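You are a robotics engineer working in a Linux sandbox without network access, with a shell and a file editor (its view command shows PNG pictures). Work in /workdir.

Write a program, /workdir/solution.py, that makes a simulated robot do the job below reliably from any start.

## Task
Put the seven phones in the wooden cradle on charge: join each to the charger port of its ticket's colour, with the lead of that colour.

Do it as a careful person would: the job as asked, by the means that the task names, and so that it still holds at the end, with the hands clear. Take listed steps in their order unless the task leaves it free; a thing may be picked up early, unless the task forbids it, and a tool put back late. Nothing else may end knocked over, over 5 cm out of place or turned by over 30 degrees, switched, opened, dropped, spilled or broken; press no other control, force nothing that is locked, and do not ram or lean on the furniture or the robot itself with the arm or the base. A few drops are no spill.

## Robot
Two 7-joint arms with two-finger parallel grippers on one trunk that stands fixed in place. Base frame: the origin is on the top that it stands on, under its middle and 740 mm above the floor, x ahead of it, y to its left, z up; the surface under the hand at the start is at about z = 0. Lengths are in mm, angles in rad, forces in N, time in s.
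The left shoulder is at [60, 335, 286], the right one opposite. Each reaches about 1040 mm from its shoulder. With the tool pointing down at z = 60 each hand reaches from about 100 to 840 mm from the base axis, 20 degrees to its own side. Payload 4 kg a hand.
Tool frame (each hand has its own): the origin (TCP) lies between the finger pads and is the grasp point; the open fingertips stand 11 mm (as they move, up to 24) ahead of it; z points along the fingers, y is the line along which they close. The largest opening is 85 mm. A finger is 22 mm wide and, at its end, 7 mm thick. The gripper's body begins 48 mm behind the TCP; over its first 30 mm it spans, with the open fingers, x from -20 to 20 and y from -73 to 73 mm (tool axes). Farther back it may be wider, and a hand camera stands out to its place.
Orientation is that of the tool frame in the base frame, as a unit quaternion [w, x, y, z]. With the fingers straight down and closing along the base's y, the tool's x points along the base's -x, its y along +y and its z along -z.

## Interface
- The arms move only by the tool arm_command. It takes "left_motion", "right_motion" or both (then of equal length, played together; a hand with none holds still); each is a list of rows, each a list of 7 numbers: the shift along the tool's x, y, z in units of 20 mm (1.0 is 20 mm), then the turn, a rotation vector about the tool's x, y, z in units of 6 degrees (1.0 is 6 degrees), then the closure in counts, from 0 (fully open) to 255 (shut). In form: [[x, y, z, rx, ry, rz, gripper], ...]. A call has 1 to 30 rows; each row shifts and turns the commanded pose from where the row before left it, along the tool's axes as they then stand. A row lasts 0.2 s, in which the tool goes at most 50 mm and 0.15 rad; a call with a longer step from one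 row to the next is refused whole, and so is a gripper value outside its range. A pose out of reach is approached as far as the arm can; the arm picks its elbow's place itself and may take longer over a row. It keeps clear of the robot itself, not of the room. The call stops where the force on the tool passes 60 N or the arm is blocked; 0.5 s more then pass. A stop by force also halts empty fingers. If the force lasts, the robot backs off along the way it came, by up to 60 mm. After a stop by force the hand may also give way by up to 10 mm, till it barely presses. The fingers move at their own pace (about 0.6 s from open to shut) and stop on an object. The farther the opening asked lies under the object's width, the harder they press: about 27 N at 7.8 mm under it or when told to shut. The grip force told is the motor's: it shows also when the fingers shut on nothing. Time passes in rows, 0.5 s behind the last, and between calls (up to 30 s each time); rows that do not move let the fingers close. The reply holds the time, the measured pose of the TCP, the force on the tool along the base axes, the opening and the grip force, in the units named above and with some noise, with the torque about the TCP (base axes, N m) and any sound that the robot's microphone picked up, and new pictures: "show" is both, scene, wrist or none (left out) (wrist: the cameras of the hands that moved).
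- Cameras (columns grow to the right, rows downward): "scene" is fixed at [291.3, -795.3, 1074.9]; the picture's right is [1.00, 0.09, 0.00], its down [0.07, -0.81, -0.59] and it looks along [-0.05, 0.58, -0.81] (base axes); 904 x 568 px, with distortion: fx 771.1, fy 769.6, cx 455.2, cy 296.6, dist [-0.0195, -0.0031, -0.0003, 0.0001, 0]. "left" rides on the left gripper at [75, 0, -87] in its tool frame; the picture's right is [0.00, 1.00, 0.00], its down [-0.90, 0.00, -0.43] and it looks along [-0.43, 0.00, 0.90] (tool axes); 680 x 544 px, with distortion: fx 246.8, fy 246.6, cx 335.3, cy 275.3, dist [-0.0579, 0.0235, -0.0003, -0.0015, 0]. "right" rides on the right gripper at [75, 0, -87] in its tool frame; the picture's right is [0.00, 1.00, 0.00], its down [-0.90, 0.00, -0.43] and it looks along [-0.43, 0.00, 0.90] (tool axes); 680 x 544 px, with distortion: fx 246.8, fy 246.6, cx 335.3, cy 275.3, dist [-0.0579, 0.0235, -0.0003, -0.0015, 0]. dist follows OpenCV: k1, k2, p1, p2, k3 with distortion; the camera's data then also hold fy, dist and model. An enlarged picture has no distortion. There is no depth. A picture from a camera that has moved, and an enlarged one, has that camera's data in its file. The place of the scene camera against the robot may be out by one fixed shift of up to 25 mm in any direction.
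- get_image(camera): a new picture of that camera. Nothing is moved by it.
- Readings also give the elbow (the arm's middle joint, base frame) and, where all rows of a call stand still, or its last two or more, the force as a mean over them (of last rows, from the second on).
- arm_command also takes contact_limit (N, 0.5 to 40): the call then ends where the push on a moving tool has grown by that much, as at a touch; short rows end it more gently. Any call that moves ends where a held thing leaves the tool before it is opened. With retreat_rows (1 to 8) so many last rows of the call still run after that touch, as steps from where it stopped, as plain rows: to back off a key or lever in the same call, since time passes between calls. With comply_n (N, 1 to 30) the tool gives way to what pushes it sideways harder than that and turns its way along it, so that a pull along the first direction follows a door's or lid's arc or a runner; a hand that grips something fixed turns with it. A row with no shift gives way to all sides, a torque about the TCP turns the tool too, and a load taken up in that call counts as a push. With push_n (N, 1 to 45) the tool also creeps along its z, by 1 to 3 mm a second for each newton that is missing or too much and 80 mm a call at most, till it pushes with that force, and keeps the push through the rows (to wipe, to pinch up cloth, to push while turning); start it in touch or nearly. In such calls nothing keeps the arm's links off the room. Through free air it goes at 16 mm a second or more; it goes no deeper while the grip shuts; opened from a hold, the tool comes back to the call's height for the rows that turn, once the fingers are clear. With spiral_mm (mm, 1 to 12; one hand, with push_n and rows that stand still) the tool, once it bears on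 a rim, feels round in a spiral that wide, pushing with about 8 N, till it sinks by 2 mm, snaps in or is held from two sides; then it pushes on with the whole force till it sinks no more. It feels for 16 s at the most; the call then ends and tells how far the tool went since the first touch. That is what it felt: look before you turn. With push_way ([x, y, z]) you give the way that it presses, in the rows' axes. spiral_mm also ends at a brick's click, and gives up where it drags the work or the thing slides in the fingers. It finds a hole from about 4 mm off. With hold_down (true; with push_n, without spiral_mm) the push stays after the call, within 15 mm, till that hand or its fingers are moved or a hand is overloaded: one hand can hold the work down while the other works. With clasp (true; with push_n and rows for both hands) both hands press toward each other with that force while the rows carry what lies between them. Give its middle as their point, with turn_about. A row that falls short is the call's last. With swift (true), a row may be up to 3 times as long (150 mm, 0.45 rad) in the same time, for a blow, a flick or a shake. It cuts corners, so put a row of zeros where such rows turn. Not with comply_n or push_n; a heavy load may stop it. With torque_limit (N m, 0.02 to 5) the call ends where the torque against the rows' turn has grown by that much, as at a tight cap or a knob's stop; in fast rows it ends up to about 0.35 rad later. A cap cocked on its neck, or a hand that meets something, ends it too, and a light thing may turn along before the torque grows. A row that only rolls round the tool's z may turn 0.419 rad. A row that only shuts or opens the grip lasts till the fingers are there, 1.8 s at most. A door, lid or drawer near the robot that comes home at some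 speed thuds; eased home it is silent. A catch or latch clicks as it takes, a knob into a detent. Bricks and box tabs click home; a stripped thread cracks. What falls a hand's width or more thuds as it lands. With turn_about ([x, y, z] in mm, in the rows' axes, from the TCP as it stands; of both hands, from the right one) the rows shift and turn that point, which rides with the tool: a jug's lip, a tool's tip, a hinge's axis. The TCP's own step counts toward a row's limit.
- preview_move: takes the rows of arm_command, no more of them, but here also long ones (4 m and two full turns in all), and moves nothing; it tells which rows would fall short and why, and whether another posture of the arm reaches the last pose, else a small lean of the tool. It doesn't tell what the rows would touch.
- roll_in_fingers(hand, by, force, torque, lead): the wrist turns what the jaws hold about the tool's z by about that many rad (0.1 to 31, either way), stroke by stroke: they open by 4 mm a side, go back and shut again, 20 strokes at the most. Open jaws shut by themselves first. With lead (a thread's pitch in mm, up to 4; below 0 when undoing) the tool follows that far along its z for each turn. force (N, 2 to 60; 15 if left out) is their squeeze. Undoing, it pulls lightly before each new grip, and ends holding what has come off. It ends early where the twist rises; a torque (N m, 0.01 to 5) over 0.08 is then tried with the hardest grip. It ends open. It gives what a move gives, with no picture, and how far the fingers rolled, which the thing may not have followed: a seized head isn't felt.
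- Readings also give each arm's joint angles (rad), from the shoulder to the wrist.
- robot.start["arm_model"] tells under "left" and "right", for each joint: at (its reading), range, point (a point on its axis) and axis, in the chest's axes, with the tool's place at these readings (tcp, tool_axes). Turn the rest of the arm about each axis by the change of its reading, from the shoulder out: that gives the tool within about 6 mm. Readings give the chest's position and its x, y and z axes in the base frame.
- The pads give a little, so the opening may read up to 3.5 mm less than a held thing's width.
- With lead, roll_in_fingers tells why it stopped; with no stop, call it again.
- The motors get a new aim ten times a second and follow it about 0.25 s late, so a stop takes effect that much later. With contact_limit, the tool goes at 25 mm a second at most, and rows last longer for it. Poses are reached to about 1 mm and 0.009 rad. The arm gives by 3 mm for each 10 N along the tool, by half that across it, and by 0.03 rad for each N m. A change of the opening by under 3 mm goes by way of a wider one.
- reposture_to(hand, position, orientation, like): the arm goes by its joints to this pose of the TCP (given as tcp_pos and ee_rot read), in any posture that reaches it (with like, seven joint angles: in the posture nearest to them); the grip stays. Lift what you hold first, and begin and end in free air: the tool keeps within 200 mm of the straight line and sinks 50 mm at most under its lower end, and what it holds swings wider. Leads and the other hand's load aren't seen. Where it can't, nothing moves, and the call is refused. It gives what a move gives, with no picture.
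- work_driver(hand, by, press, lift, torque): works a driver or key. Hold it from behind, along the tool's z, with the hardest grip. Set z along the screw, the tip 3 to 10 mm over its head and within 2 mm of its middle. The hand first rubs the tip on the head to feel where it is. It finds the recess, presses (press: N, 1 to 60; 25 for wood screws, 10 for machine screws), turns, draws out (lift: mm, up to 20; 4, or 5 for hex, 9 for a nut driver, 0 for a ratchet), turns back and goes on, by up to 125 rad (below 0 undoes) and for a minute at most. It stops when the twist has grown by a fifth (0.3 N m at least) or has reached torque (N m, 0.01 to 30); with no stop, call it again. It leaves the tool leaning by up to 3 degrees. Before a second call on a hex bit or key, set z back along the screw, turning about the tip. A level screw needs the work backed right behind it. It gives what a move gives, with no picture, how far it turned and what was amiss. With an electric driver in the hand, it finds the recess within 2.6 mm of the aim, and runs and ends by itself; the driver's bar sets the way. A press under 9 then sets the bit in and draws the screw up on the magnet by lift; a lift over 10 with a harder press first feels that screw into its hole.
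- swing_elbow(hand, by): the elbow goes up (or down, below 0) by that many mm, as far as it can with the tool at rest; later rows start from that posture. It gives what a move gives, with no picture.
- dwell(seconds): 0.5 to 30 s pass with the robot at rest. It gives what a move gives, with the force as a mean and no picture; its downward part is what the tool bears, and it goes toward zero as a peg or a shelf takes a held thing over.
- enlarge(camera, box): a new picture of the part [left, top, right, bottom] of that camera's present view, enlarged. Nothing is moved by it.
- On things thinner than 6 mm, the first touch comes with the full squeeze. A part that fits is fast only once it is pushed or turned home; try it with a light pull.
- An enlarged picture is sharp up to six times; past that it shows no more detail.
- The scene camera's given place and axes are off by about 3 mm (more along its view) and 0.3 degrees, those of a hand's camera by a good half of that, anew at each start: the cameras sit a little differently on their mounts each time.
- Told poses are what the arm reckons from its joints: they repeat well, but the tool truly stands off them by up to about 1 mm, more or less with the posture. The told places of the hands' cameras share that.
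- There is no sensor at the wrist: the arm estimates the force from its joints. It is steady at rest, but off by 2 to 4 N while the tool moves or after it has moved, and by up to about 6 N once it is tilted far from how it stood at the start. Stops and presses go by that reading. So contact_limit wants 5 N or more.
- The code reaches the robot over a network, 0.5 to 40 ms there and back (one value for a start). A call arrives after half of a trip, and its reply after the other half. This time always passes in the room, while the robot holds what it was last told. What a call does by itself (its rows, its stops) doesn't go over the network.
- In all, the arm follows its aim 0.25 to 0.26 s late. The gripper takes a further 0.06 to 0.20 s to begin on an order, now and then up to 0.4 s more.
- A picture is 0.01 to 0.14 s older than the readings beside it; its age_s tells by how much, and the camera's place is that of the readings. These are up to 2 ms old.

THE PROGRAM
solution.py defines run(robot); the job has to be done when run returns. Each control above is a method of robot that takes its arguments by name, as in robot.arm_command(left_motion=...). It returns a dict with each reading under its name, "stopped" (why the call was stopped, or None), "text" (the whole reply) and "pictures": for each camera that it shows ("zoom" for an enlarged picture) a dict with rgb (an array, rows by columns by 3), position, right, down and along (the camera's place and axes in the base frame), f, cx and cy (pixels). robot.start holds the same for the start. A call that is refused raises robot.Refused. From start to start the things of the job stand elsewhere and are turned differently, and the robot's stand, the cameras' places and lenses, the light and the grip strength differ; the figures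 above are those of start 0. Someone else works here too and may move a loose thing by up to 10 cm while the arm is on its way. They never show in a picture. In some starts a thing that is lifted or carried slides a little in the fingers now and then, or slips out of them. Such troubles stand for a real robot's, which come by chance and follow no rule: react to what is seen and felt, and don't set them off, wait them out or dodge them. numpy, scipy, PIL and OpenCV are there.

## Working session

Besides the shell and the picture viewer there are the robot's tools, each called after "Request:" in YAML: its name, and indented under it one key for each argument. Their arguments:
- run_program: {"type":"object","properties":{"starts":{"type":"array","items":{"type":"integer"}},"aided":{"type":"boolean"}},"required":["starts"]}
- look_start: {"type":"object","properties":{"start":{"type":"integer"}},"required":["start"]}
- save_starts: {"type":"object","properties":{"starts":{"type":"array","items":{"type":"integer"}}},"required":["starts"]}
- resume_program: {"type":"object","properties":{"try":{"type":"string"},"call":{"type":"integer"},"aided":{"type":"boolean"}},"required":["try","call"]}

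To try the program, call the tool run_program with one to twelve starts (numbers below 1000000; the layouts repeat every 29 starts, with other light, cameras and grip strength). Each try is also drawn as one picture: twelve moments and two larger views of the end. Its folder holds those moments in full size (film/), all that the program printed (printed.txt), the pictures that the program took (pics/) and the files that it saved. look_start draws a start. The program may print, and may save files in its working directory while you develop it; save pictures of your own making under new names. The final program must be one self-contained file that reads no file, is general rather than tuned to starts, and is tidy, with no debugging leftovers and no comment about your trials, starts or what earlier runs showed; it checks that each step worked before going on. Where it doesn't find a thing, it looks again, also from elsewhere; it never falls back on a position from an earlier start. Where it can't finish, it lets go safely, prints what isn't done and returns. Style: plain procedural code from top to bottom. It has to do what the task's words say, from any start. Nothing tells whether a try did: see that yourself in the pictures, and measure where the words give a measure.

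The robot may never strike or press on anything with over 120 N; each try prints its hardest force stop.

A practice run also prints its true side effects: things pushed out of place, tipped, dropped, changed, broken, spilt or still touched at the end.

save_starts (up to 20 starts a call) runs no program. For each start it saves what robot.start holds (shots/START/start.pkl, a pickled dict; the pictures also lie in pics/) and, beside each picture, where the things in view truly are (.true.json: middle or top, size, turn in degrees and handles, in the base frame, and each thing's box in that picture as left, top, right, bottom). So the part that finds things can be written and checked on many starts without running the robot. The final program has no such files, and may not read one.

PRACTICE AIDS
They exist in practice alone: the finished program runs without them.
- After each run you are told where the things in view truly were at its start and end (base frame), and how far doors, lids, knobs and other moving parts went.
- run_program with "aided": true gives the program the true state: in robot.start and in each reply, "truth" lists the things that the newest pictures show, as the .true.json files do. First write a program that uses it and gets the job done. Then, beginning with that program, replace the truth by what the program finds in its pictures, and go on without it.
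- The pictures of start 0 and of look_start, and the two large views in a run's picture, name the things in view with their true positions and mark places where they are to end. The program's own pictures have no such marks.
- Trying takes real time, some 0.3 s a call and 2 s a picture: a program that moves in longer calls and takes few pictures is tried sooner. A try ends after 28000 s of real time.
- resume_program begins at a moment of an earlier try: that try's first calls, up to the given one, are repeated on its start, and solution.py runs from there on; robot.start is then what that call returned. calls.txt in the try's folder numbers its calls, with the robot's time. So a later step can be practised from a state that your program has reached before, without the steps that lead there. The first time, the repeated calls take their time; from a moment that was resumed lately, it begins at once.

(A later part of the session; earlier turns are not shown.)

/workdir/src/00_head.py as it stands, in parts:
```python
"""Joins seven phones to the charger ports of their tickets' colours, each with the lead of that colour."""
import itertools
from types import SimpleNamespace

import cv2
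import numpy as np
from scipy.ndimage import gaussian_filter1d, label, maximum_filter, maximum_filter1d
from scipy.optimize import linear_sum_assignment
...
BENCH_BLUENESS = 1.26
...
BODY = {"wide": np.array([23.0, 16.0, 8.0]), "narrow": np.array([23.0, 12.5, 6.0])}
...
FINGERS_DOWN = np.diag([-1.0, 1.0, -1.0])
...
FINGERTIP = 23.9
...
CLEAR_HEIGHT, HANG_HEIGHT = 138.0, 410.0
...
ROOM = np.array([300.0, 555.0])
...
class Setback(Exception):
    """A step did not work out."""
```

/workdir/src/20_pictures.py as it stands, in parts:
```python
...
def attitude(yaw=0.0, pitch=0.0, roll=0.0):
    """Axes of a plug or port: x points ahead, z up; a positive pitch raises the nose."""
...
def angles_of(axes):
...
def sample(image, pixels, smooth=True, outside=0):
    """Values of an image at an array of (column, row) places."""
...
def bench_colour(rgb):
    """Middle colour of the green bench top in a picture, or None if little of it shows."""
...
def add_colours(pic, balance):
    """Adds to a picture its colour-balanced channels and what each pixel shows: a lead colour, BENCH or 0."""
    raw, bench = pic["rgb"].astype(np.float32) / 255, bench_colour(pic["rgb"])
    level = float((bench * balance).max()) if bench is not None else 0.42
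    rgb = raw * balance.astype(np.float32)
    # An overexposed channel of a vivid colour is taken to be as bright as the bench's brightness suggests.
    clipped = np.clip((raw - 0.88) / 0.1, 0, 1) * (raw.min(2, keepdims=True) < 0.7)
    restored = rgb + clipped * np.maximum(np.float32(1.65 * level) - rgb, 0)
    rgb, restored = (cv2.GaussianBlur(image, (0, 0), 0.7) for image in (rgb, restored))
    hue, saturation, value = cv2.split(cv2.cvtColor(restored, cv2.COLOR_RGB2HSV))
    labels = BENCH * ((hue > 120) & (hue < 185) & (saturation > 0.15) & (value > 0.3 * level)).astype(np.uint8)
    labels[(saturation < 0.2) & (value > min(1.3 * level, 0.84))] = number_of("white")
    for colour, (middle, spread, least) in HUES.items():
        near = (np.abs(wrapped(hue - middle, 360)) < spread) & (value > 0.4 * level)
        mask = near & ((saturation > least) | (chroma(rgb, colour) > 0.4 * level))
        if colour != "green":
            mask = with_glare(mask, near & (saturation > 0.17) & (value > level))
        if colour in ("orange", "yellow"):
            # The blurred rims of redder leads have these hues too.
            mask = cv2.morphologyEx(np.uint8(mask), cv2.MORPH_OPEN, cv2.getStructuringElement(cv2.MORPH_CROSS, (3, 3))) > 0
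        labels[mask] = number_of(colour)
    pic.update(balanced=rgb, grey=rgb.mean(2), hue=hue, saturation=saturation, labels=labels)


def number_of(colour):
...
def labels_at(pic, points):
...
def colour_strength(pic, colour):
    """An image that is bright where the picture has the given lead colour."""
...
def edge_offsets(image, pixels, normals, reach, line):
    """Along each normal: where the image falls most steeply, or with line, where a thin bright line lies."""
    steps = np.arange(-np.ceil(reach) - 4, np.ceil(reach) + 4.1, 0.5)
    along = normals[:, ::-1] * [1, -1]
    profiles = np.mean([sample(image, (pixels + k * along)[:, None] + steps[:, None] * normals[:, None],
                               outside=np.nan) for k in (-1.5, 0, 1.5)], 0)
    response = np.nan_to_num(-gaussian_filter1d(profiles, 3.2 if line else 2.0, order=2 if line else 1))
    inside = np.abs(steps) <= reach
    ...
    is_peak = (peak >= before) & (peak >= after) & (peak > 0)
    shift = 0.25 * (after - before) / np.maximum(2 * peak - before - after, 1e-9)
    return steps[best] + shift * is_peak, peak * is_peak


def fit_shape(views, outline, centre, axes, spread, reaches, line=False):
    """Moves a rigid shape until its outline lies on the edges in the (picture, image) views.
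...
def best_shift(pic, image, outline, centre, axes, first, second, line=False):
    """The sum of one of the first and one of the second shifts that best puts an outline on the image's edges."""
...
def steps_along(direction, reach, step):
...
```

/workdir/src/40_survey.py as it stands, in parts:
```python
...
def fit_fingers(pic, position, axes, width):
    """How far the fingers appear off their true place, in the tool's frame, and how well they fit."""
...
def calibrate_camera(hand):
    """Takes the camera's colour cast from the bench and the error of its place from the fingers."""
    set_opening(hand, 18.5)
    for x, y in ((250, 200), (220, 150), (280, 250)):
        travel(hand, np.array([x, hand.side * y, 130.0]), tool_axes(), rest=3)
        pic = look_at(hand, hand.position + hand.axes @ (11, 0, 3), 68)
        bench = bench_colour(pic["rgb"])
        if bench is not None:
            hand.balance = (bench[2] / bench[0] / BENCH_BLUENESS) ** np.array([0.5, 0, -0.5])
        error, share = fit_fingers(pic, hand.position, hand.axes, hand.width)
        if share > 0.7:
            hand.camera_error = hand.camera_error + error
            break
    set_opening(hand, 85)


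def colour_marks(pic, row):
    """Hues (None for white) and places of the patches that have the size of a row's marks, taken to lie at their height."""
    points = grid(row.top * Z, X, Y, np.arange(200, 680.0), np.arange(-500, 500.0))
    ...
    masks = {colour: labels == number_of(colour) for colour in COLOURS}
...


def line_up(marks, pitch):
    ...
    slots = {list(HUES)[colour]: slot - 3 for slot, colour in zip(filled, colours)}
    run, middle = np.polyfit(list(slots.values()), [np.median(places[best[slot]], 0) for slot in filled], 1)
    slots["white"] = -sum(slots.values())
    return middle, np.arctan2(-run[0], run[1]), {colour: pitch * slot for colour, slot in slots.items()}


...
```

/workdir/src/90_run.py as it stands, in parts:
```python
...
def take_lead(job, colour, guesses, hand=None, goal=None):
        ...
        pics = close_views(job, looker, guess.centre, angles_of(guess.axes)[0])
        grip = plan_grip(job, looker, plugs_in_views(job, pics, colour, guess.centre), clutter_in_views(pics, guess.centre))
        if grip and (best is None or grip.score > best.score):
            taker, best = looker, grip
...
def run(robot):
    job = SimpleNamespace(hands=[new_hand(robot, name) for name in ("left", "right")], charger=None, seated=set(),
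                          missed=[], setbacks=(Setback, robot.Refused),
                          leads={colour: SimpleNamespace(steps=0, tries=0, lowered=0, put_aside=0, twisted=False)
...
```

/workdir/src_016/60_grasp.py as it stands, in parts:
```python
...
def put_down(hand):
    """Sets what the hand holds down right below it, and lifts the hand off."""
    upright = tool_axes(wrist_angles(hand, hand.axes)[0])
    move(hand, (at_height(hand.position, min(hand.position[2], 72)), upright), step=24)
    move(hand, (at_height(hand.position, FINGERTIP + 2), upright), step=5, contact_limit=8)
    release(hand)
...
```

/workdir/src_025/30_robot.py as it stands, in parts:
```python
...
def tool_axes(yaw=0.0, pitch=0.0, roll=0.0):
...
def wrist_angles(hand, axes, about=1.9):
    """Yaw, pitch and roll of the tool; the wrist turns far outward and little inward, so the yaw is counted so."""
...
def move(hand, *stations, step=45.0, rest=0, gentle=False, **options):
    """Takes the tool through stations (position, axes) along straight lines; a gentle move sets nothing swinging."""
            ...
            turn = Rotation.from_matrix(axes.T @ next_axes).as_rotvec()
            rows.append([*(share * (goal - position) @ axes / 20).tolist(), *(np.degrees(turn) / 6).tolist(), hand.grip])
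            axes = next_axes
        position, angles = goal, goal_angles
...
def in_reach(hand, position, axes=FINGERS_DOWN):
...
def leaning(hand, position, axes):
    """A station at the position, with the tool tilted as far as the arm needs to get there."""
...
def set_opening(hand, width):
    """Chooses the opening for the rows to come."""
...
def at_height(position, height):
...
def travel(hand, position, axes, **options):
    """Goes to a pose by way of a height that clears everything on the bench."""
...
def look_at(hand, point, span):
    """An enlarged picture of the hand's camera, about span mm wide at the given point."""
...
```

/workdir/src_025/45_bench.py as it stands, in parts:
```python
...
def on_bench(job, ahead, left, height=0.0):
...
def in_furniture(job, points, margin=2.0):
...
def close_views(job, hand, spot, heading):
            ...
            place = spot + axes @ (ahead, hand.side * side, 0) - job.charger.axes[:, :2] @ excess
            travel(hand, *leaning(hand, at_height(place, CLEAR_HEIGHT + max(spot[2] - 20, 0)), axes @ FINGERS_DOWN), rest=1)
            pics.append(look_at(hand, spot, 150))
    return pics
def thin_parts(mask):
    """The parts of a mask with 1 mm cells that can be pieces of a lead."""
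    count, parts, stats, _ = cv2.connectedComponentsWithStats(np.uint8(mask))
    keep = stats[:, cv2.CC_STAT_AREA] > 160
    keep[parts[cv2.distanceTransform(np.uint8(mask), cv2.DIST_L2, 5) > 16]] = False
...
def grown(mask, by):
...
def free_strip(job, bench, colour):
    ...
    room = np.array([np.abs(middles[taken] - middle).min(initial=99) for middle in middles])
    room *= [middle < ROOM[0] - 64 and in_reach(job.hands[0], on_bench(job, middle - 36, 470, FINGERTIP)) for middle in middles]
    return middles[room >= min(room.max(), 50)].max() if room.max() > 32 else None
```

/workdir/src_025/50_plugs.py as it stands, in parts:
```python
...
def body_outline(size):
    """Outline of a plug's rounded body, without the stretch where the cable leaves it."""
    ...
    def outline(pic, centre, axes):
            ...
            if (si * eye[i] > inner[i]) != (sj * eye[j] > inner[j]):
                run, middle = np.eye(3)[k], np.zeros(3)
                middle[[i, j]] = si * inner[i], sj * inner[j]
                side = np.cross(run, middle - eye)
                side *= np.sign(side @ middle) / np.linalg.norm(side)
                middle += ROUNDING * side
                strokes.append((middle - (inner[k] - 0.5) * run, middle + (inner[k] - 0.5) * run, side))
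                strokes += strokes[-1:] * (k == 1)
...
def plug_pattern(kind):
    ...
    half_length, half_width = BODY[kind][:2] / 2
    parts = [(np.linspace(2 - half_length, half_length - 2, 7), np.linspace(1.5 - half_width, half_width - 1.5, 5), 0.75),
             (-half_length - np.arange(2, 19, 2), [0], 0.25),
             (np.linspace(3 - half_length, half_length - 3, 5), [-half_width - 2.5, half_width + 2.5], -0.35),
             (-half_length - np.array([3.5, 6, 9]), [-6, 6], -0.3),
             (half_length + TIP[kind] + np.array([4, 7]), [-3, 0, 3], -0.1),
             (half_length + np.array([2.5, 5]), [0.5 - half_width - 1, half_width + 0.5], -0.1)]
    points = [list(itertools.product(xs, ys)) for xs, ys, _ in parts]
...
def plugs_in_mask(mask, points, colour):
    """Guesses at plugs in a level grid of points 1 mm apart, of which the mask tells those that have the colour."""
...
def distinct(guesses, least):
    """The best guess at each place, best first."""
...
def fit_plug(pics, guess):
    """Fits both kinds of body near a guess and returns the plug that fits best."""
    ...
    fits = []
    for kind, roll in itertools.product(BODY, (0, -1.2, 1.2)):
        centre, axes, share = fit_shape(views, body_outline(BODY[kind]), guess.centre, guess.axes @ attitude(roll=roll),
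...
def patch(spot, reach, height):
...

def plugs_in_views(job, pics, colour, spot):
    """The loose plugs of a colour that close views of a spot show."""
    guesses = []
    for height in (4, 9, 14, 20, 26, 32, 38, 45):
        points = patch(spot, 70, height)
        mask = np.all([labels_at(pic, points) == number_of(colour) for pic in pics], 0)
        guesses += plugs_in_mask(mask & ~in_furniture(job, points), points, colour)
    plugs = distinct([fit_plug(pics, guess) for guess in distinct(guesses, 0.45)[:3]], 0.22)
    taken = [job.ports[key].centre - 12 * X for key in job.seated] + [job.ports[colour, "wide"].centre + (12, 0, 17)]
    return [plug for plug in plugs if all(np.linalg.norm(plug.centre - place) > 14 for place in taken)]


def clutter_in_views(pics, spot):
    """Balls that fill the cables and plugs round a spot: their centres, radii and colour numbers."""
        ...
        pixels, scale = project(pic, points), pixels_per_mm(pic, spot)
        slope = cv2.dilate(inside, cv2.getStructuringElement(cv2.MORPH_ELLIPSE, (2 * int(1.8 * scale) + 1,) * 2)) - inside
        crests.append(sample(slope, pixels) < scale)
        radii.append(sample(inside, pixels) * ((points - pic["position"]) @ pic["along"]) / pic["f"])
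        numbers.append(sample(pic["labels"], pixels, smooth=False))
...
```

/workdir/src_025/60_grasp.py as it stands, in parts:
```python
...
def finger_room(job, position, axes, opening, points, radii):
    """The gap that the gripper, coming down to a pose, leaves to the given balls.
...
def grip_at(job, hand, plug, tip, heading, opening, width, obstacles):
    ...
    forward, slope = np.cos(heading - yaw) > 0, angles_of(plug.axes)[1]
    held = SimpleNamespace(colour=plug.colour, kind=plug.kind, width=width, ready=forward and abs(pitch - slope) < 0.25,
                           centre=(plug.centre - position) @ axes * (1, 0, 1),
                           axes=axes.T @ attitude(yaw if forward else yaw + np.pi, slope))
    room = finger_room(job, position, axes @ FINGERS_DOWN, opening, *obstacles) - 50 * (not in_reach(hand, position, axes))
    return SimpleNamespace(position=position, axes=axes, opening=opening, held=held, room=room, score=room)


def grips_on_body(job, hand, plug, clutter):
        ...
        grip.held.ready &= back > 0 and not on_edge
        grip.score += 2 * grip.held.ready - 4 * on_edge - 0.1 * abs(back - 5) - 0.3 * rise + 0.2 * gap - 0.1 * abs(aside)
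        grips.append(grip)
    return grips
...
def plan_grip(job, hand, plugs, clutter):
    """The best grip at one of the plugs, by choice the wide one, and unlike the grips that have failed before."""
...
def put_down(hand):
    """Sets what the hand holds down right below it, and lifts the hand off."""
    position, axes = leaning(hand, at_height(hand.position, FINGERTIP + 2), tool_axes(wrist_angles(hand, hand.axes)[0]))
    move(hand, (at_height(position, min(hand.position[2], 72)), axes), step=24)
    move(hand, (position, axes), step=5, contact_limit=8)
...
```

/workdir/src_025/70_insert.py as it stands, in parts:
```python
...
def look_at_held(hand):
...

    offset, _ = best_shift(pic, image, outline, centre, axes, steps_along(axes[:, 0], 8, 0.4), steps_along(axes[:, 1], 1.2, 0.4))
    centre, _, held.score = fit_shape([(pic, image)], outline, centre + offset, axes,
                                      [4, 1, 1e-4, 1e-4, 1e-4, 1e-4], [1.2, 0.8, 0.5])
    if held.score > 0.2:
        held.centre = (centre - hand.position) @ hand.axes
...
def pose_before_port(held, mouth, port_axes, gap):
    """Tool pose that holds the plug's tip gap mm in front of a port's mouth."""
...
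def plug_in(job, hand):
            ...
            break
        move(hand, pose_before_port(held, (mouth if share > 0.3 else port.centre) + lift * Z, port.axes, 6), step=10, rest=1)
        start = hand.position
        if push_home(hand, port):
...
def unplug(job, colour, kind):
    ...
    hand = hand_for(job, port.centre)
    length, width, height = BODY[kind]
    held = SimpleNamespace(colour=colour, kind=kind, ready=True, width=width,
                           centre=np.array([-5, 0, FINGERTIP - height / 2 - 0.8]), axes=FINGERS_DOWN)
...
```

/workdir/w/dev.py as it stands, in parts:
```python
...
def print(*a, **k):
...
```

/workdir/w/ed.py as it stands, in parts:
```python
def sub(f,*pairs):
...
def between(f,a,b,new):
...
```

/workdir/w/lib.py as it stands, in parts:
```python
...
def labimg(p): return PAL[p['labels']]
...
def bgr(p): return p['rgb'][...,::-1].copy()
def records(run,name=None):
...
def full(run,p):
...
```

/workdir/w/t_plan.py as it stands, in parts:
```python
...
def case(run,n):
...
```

View /workdir/w/m.png

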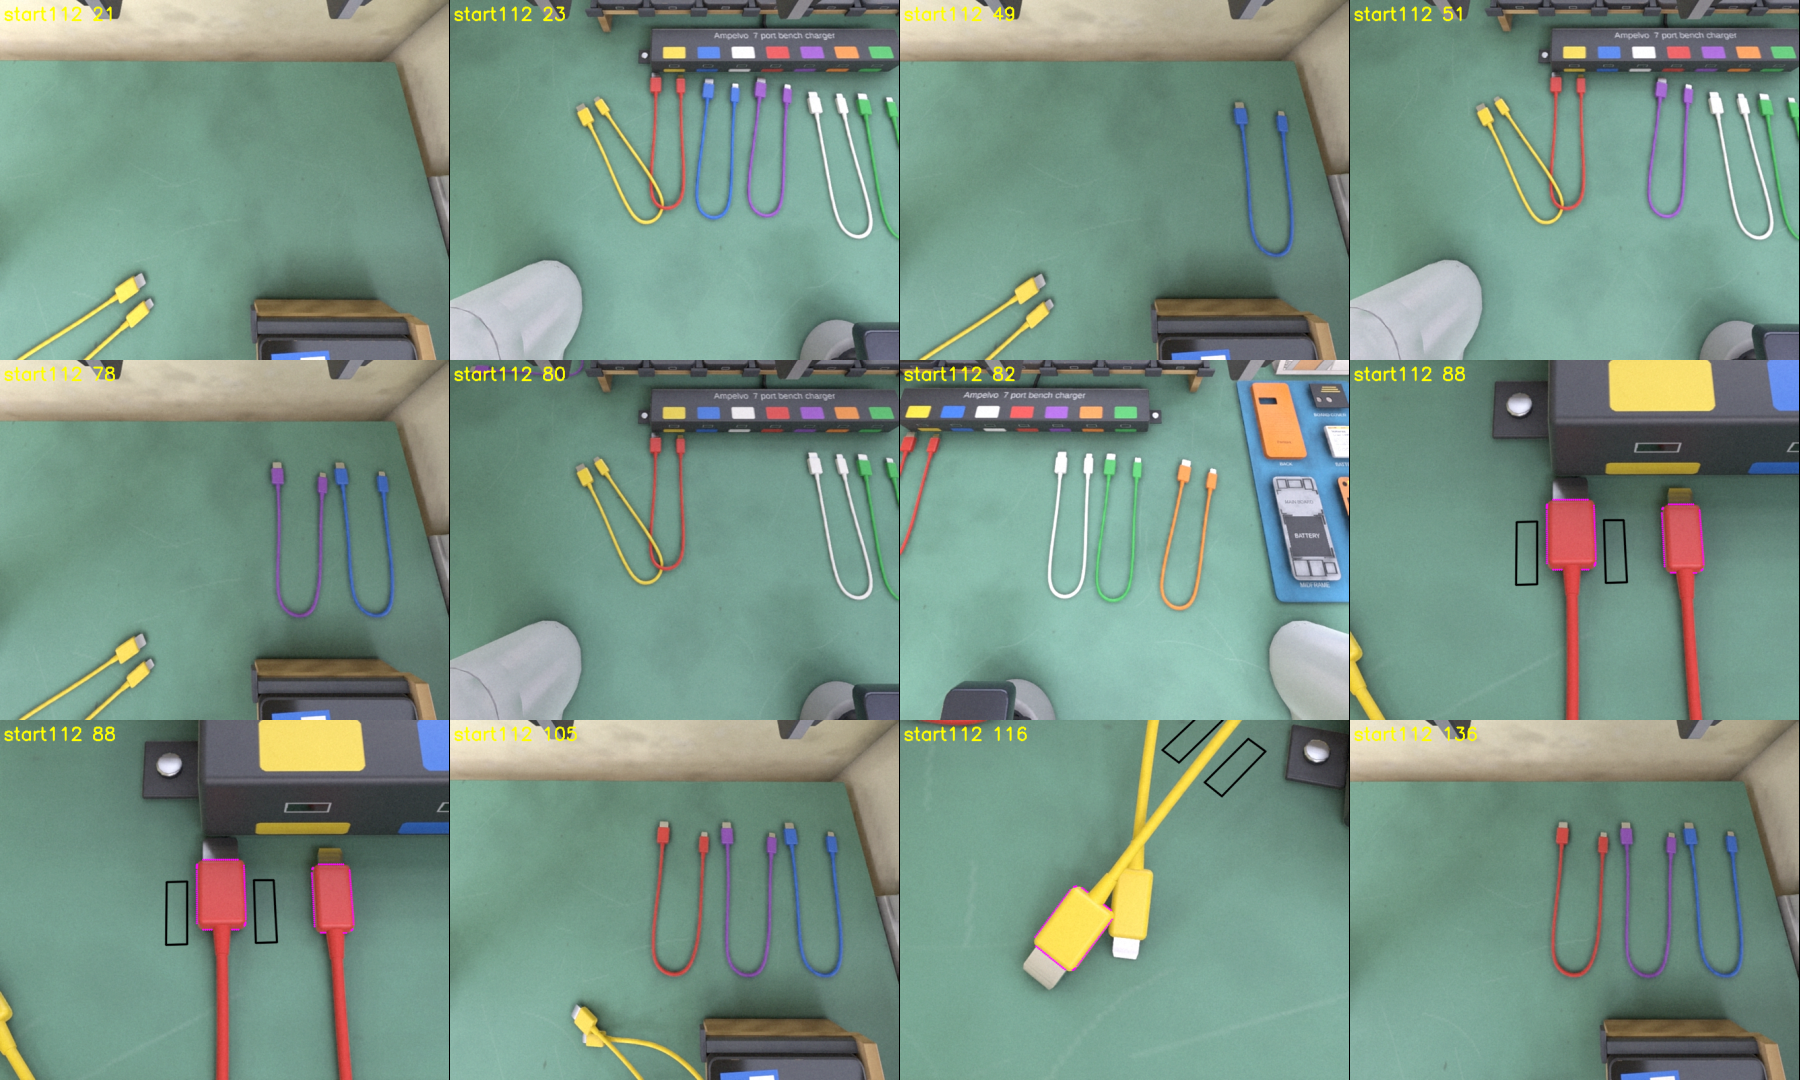

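```bash
cd /workdir/w && cat > t.py <<'E'
from lib import *
run='025_start112'; R=records(run,'pic')
p=full(run,[r for r in R if r[1]==80][0][4])
a=bgr(p)[::-1,::-1][240:370,170:380]; b=labimg(p)[::-1,::-1][240:370,170:380]
cv2.imwrite('m.png',cv2.resize(np.hstack([a,b]),None,fx=4,fy=4,interpolation=cv2.INTER_CUBIC))
E
python3 t.py
```

```text
(no output)
```

View /workdir/w/m.png

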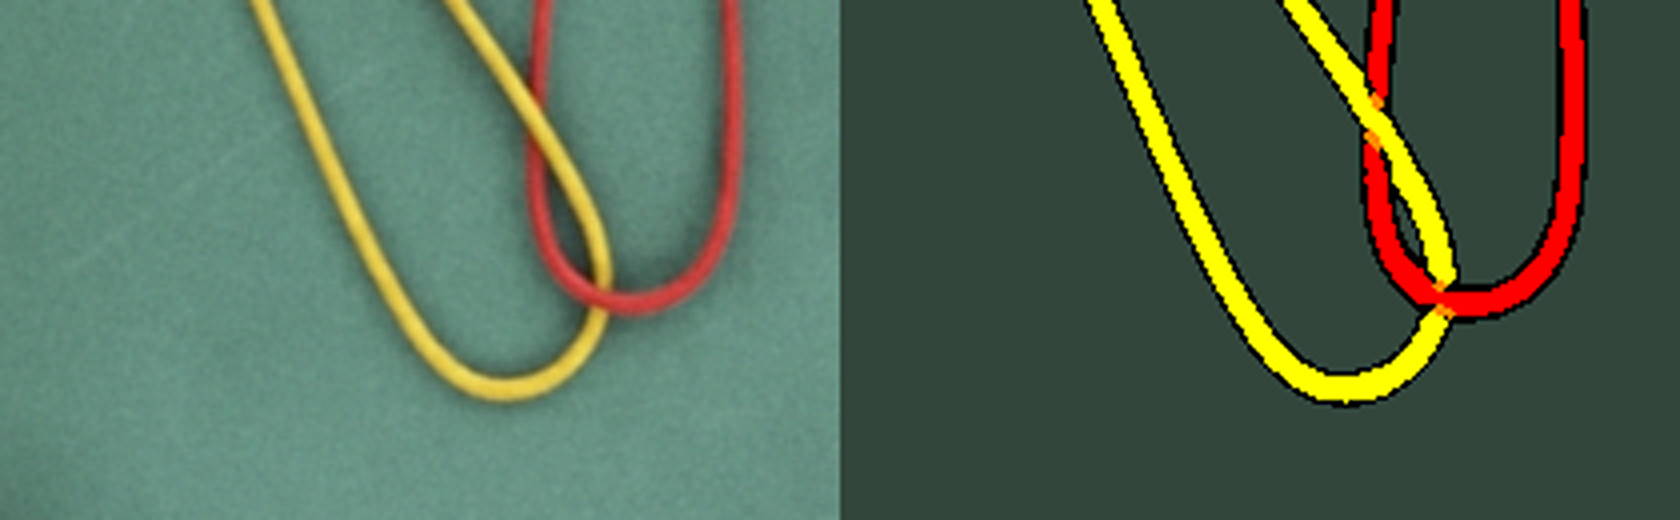

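```bash
cd /workdir && grep -h fit_fingers runs/02[25]_*/log.txt | awk '{print $NF}' | tr -d ')' | sort | tr '\n' ' '; echo; grep -h fit_row runs/02[25]_*/log.txt | awk '{print $NF}' | tr -d ')' | sort | tr '\n' ' '; echo; cat w/t_plan.py; python3 -m pyflakes --version; python3 -m flake8 --version
```

```text
0.84 0.86 0.86 0.88 0.89 0.90 0.90 0.90 0.90 0.91 0.92 0.92 0.92 0.92 0.92 0.92 0.92 0.92 0.92 0.92 0.93 0.93 0.93 0.93 0.93 0.93 0.94 0.94 0.94 0.94 0.94 0.94 0.94 0.95 0.95 0.95 0.96 0.96 0.96 0.96 0.97 0.99 
0.47 0.52 0.60 0.61 0.65 0.66 0.66 0.67 0.68 0.68 0.68 0.69 0.70 0.71 0.71 0.72 0.72 0.72 0.74 0.74 0.75 0.75 0.76 0.76 0.77 0.77 0.77 0.81 0.81 0.81 0.82 0.82 0.83 0.84 0.85 0.86 0.89 0.90 0.90 0.91 
from lib import *
def case(run,n):
    f=f'/tmp/case_{run}_{n}.pkl'
    R=records(run)
    pics=[full(run,r[4]) for r in R if r[0]=='pic' and r[1]<=n][-3:]
    r=[r for r in R if r[0]=='plugs_in_views' and r[2]==n][0]
    job,_,colour,spot=r[3]
    if not hasattr(job,'leads'): job.leads={c:SimpleNamespace(twisted=False) for c in COLOURS}
    hand=[h for h in job.hands if h.name==pics[0]['hand']][0]
    return job,hand,pics,r[4],spot,colour
def top(job,plugs,cl,spot,g,S=5):
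    im=np.full((136*S,136*S,3),60,np.uint8)
    P=lambda p:(int((68-(p[1]-spot[1]))*S),int((68-(p[0]-spot[0]))*S))
    for i in np.argsort(cl.points[:,2]):
        z=cl.points[i,2]; c=PAL[cl.numbers[i]].astype(int)
        cv2.circle(im,P(cl.points[i]),int(cl.radii[i]*S),tuple(int(v) for v in (c*(0.5 if z<6 else 1))),-1 if z<12 else 1)
    if g is not None:
        for s in (-1,1):
            c=[g.position+g.axes@(u,s*(g.opening/2+v),FINGERTIP) for u,v in ((-11,0),(11,0),(11,7),(-11,7))]
            cv2.polylines(im,[np.array([P(p) for p in c])],True,(255,255,255),2)
    return im[::-1,::-1].copy()
if __name__=='__main__':
    L=[]
    for a in sys.argv[1:]:
        run,ns=a.split(':'); run=run.replace('s','_start')
        for n in map(int,ns.split(',')):
            job,hand,pics,plugs,spot,colour=case(run,n); cl=clutter_in_views(pics,spot)
            g=plan_grip(job,hand,plugs,cl)
            print(a[:6],n,'None' if g is None else '%s w%.0f r%d room%.1f z%.1f'%(g.held.kind[0],g.held.width,g.held.ready,g.room,g.position[2]),[ (p.kind[0],max([round(x.room,1) for x in grips_on_body(job,hand,p,cl)])) for p in plugs])
            L+=[tag(bgr(pics[2]),f'{a[:6]} {n}'),top(job,plugs,cl,spot,g)[68:68+545]]
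    mont(L,'/workdir/w/m.png',4,w=450)
python3.13: No module named pyflakes
python3.13: No module named flake8
```

```bash
cd /workdir/w && cat > t.py <<'E'
from lib import *
from t_plan import case
for run,n in (('025_start112',146),('025_start112',174),('025_start112',180),('025_start112',203)):
    job,hand,pics,plugs,spot,colour=case(run,n)
    for margin in (0,1.5):
        guesses=[]
        for height in (4, 9, 14, 20, 26, 32, 38, 45):
            points = patch(spot, 70, height)
            mask = np.all([labels_at(pic, points) == number_of(colour) for pic in pics], 0)
            guesses += plugs_in_mask(grown(mask,margin) & ~in_furniture(job, points), points, colour)
        for g in distinct(guesses,0.45)[:2]:
            print(n,margin,g.kind,g.centre,np.degrees(angles_of(g.axes)),'%.2f'%g.score)
            views = [(pic, colour_strength(pic, colour)) for pic in pics]
            for kind, roll in itertools.product(BODY, (0, -1.2, 1.2,1.57)):
                c,a,s=fit_shape(views, body_outline(BODY[kind]), g.centre, g.axes @ attitude(roll=roll),[3, 3, 4, 0.3, 0.2, 0.15], [3, 2, 1.2, 0.8, 0.6])
                if s>0.25: print('    ',kind,roll,c,np.degrees(angles_of(a)).round(),'%.2f'%s)
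E
python3 t.py
```

```text
146 0 narrow [304.34 129.39   9.  ] [-6. -0.  0.] 0.81
     wide -1.2 [304.54 129.86   7.81] [ -1.   3. -87.] 0.37
     wide 1.2 [303.44 129.77  10.11] [ -5. -11.  86.] 0.41
     wide 1.57 [303.49 129.98   8.62] [-2. -9. 92.] 0.41
     narrow 0 [304.49 130.47  11.27] [-1. -5. 37.] 0.29
     narrow -1.2 [304.54 129.49   6.58] [ -2.  -0. -65.] 0.27
     narrow 1.2 [304.29 129.42  12.25] [-6. -0. 66.] 0.33
     narrow 1.57 [304.04 128.58   9.73] [-3. -6. 90.] 0.35
146 1.5 narrow [304.34 129.39   9.  ] [-6. -0.  0.] 0.98
     wide -1.2 [304.54 129.86   7.81] [ -1.   3. -87.] 0.37
     wide 1.2 [303.44 129.77  10.11] [ -5. -11.  86.] 0.41
     wide 1.57 [303.49 129.98   8.62] [-2. -9. 92.] 0.41
     narrow 0 [304.49 130.47  11.27] [-1. -5. 37.] 0.29
     narrow -1.2 [304.54 129.49   6.58] [ -2.  -0. -65.] 0.27
     narrow 1.2 [304.29 129.42  12.25] [-6. -0. 66.] 0.33
     narrow 1.57 [304.04 128.58   9.73] [-3. -6. 90.] 0.35
174 0 narrow [265.34 510.39  14.  ] [90. -0.  0.] 0.82
     wide 1.57 [264.77 510.18  11.51] [ 94. -12.  92.] 0.53
     narrow 0 [264.65 511.66  12.09] [99.  5. 30.] 0.35
     narrow -1.2 [264.53 511.76  12.05] [ 98.  14. -65.] 0.32
     narrow 1.2 [265.45 510.98  13.69] [88.  3. 66.] 0.28
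     narrow 1.57 [266.   511.33  12.73] [93.  2. 90.] 0.26
174 1.5 narrow [264.34 513.39  14.  ] [96. -0.  0.] 0.97
     wide 1.57 [264.76 510.2   11.53] [ 94. -12.  92.] 0.54
     narrow -1.2 [264.4  511.66  12.36] [ 98.   7. -65.] 0.29
     narrow 1.2 [265.2  511.52  13.11] [89.  8. 67.] 0.31
180 0 narrow [353.34 479.39   9.  ] [48. -0.  0.] 0.72
     wide 1.2 [352.22 478.44   8.72] [49. -2. 88.] 0.39
     wide 1.57 [352.13 478.26   8.82] [48. -1. 88.] 0.31
     narrow -1.2 [351.76 478.18  10.38] [ 48.   1. -77.] 0.40
     narrow 1.2 [352.29 478.23   6.9 ] [47.  2. 76.] 0.53
180 1.5 narrow [352.34 478.39   4.  ] [48. -0.  0.] 0.98
     wide -1.2 [351.86 478.17   4.31] [ 48.   2. -89.] 0.41
     wide 1.2 [352.23 478.02   4.31] [50. -4. 86.] 0.37
     wide 1.57 [352.01 477.98   4.44] [48.  0. 88.] 0.40
     narrow 0 [352.09 480.82   2.73] [ 45.   7. -27.] 0.28
     narrow -1.2 [353.11 479.41   2.07] [ 50.   6. -76.] 0.25
     narrow 1.2 [352.34 478.27   6.9 ] [47.  1. 76.] 0.53
     narrow 1.57 [352.63 478.5    4.23] [ 49.   8. 100.] 0.30
203 0 narrow [264.34 511.39  14.  ] [90. -0.  0.] 0.81
     wide 1.57 [264.05 510.1   10.74] [ 95. -11.  91.] 0.47
     narrow 1.2 [264.47 511.41  12.77] [89.  3. 66.] 0.30
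     narrow 1.57 [265.36 511.62  12.54] [94. 11. 89.] 0.30
203 1.5 narrow [264.34 510.39  14.  ] [90. -0.  0.] 0.98
     wide 1.57 [264.08 510.15  10.65] [ 95. -10.  92.] 0.42
     narrow 0 [263.79 511.91  11.38] [100.   5.  30.] 0.28
     narrow 1.2 [264.49 511.23  12.9 ] [89.  3. 65.] 0.28
     narrow 1.57 [264.8  511.19  14.01] [102.  12.  88.] 0.29
```

```bash
cd /workdir/w && cat > e.py <<'E'
from ed import *
sub('src/50_plugs.py','itertools.product(BODY, (0, -1.2, 1.2))','itertools.product(BODY, (0, -1.1, 1.1, np.pi / 2))')
between('src/50_plugs.py','def plugs_in_views','    taken = [job.ports','''def plugs_in_views(job, pics, colour, spot):
    """The loose plugs of a colour that close views of a spot show; one that stands on edge may need a margin."""
    for margin in (0, 1.5):
        guesses = []
        for height in (4, 9, 14, 20, 26, 32, 38, 45):
            points = patch(spot, 70, height)
            mask = np.all([labels_at(pic, points) == number_of(colour) for pic in pics], 0)
            guesses += plugs_in_mask(grown(mask, margin) & ~in_furniture(job, points), points, colour)
        plugs = distinct([fit_plug(pics, guess) for guess in distinct(guesses, 0.45)[:3]], 0.22)
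        if plugs:
            break
''')
between('src/40_survey.py','    set_opening(hand, 18.5)','def colour_marks','''    set_opening(hand, 18.5)
    for x, y, least in ((250, 200, 0.7), (220, 150, 0.6), (280, 250, 0.5)):
        travel(hand, np.array([x, hand.side * y, 130.0]), tool_axes(), rest=3)
        pic = look_at(hand, hand.position + hand.axes @ (11, 0, 3), 68)
        bench = bench_colour(pic["rgb"])
        if bench is not None:
            hand.balance = (bench[2] / bench[0] / BENCH_BLUENESS) ** np.array([0.5, 0, -0.5])
        error, share = fit_fingers(pic, hand.position, hand.axes, hand.width)
        if share > least:
            hand.camera_error = hand.camera_error + error
            set_opening(hand, 85)
            return
    raise Setback(f"the {hand.name} camera does not show its fingers clearly")


''')
sub('src/90_run.py','setbacks=(Setback, robot.Refused),','setbacks=(Setback, robot.Refused, ValueError),')
sub('src/00_head.py','''"""Joins seven phones to the charger ports of their tickets' colours, each with the lead of that colour."""
''','''"""Joins seven phones to the charger ports of their tickets' colours, each with the lead of that colour.

The hand cameras find the two rows of ports. The leads are then taken from left to right: leads that are in the way
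are laid aside, the wide plug goes into the charger and the narrow one into the phone. At the end each plug is looked
at once more, and plugged in anew if it is not home.
"""
''')
E
python3 e.py; cat > unused.py <<'E'
import ast,re,glob
s=''.join(open(f).read() for f in sorted(glob.glob('/workdir/src/*.py')))
t=ast.parse(s); names=set()
for n in t.body:
    if isinstance(n,(ast.FunctionDef,ast.ClassDef)): names.add(n.name)
    elif isinstance(n,ast.Assign): names|={x.id for tt in n.targets for x in ast.walk(tt) if isinstance(x,ast.Name)}
    elif isinstance(n,(ast.Import,ast.ImportFrom)): names|={a.asname or a.name for a in n.names}
loads={x.id for x in ast.walk(t) if isinstance(x,ast.Name) and isinstance(x.ctx,ast.Load)}
print('unused',names-loads)
for f in t.body:
    if isinstance(f,ast.FunctionDef):
        st={x.id for x in ast.walk(f) if isinstance(x,ast.Name) and isinstance(x.ctx,ast.Store)}|{a.arg for a in f.args.args}
        ld={x.id for x in ast.walk(f) if isinstance(x,ast.Name) and isinstance(x.ctx,ast.Load)}
        if st-ld-{'_'}: print(f.name,st-ld-{'_'})
        if st&names: print('shadow',f.name,st&names)
print('long',[(i+1,len(l)) for i,l in enumerate(s.split('\n')) if len(l)>120])
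E
python3 unused.py; cd ..; w/build.sh
```

```text
unused set()
shadow edge_offsets {'shift'}
shadow line_up {'run'}
thin_parts {'count'}
shadow body_outline {'run'}
unplug {'length'}
long [(147, 123), (323, 121), (452, 124), (609, 124), (667, 128), (700, 122), (784, 122), (829, 123), (854, 121), (979, 129), (1053, 125), (1152, 124)]
1416 solution.py
```

```bash
cd /workdir/w && cat > e.py <<'E'
from ed import *
sub('src/20_pictures.py',
'''            mask = cv2.morphologyEx(np.uint8(mask), cv2.MORPH_OPEN, cv2.getStructuringElement(cv2.MORPH_CROSS, (3, 3))) > 0
''','''            cross = cv2.getStructuringElement(cv2.MORPH_CROSS, (3, 3))
            mask = cv2.morphologyEx(np.uint8(mask), cv2.MORPH_OPEN, cross) > 0
''',
'    shift = 0.25 * (after - before)','    between = 0.25 * (after - before)','steps[best] + shift * is_peak','steps[best] + between * is_peak')
sub('src/30_robot.py','''            rows.append([*(share * (goal - position) @ axes / 20).tolist(), *(np.degrees(turn) / 6).tolist(), hand.grip])
''','''            stride = share * (goal - position) @ axes
            rows.append([*(stride / 20).tolist(), *(np.degrees(turn) / 6).tolist(), hand.grip])
''')
sub('src/40_survey.py','"""Hues (None for white) and places of the patches that have the size of a row\'s marks, taken to lie at their height."""',
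'"""Hues (None for white) and places of the patches that have the size of a row\'s marks at their height."""',
'    run, middle = np.polyfit','    stride, middle = np.polyfit','np.arctan2(-run[0], run[1])','np.arctan2(-stride[0], stride[1])')
sub('src/45_bench.py','''            travel(hand, *leaning(hand, at_height(place, CLEAR_HEIGHT + max(spot[2] - 20, 0)), axes @ FINGERS_DOWN), rest=1)
''','''            place = at_height(place, CLEAR_HEIGHT + max(spot[2] - 20, 0))
            travel(hand, *leaning(hand, place, axes @ FINGERS_DOWN), rest=1)
''','    count, parts, stats, _ = cv2.connectedComponentsWithStats(np.uint8(mask))\n    keep','    _, parts, stats, _ = cv2.connectedComponentsWithStats(np.uint8(mask))\n    keep',
'''    room *= [middle < ROOM[0] - 64 and in_reach(job.hands[0], on_bench(job, middle - 36, 470, FINGERTIP)) for middle in middles]
''','''    room *= [middle < ROOM[0] - 64 and in_reach(job.hands[0], on_bench(job, middle - 36, 470, FINGERTIP))
             for middle in middles]
''')
sub('src/50_plugs.py','run, middle = np.eye(3)[k]','edge, middle = np.eye(3)[k]','np.cross(run, middle','np.cross(edge, middle','* run, middle + (inner[k] - 0.5) * run, side','* edge, middle + (inner[k] - 0.5) * edge, side',
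'''             (np.linspace(3 - half_length''','''             (np.linspace(3 - half_length''',
'''    parts = [(np.linspace(2 - half_length, half_length - 2, 7), np.linspace(1.5 - half_width, half_width - 1.5, 5), 0.75),
''','''    parts = [(np.linspace(-1, 1, 7) * (half_length - 2), np.linspace(-1, 1, 5) * (half_width - 1.5), 0.75),
''','(np.linspace(3 - half_length, half_length - 3, 5),','(np.linspace(-1, 1, 5) * (half_length - 3),','[0.5 - half_width - 1, half_width + 0.5]','[-half_width - 0.5, half_width + 0.5]',
'''        slope = cv2.dilate(inside, cv2.getStructuringElement(cv2.MORPH_ELLIPSE, (2 * int(1.8 * scale) + 1,) * 2)) - inside
        crests.append(sample(slope, pixels) < scale)
''','''        disc = cv2.getStructuringElement(cv2.MORPH_ELLIPSE, (2 * int(1.8 * scale) + 1,) * 2)
        crests.append(sample(cv2.dilate(inside, disc) - inside, pixels) < scale)
''')
sub('src/60_grasp.py','''    held = SimpleNamespace(colour=plug.colour, kind=plug.kind, width=width, ready=forward and abs(pitch - slope) < 0.25,
''','''    held = SimpleNamespace(colour=plug.colour, kind=plug.kind, width=width,
                           ready=forward and abs(pitch - slope) < 0.25,
''','''    room = finger_room(job, position, axes @ FINGERS_DOWN, opening, *obstacles) - 50 * (not in_reach(hand, position, axes))
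''','''    room = finger_room(job, position, axes @ FINGERS_DOWN, opening, *obstacles)
    room -= 50 * (not in_reach(hand, position, axes))
''','''        grip.score += 2 * grip.held.ready - 4 * on_edge - 0.1 * abs(back - 5) - 0.3 * rise + 0.2 * gap - 0.1 * abs(aside)
''','''        grip.score += 2 * grip.held.ready - 4 * on_edge + 0.2 * gap - 0.3 * rise - 0.1 * (abs(back - 5) + abs(aside))
''','''    position, axes = leaning(hand, at_height(hand.position, FINGERTIP + 2), tool_axes(wrist_angles(hand, hand.axes)[0]))
''','''    upright = tool_axes(wrist_angles(hand, hand.axes)[0])
    position, axes = leaning(hand, at_height(hand.position, FINGERTIP + 2), upright)
''')
sub('src/70_insert.py','''    offset, _ = best_shift(pic, image, outline, centre, axes, steps_along(axes[:, 0], 8, 0.4), steps_along(axes[:, 1], 1.2, 0.4))
''','''    offset, _ = best_shift(pic, image, outline, centre, axes,
                           steps_along(axes[:, 0], 8, 0.4), steps_along(axes[:, 1], 1.2, 0.4))
''','''        move(hand, pose_before_port(held, (mouth if share > 0.3 else port.centre) + lift * Z, port.axes, 6), step=10, rest=1)
''','''        aim = (mouth if share > 0.3 else port.centre) + lift * Z
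        move(hand, pose_before_port(held, aim, port.axes, 6), step=10, rest=1)
''','    length, width, height = BODY[kind]\n    held','    _, width, height = BODY[kind]\n    held',
'centre, _, held.score = fit_shape([(pic, image)], outline, centre + offset, axes,\n                                      [4,','centre, _, share = fit_shape([(pic, image)], outline, centre + offset, axes,\n                                 [4,','if held.score > 0.2','if share > 0.2')
sub('src/90_run.py','''        grip = plan_grip(job, looker, plugs_in_views(job, pics, colour, guess.centre), clutter_in_views(pics, guess.centre))
''','''        plugs = plugs_in_views(job, pics, colour, guess.centre)
        grip = plan_grip(job, looker, plugs, clutter_in_views(pics, guess.centre))
''')
E
python3 e.py; python3 unused.py; cd ..; w/build.sh
```

```text
unused {'run'}
long []
1426 solution.py
```

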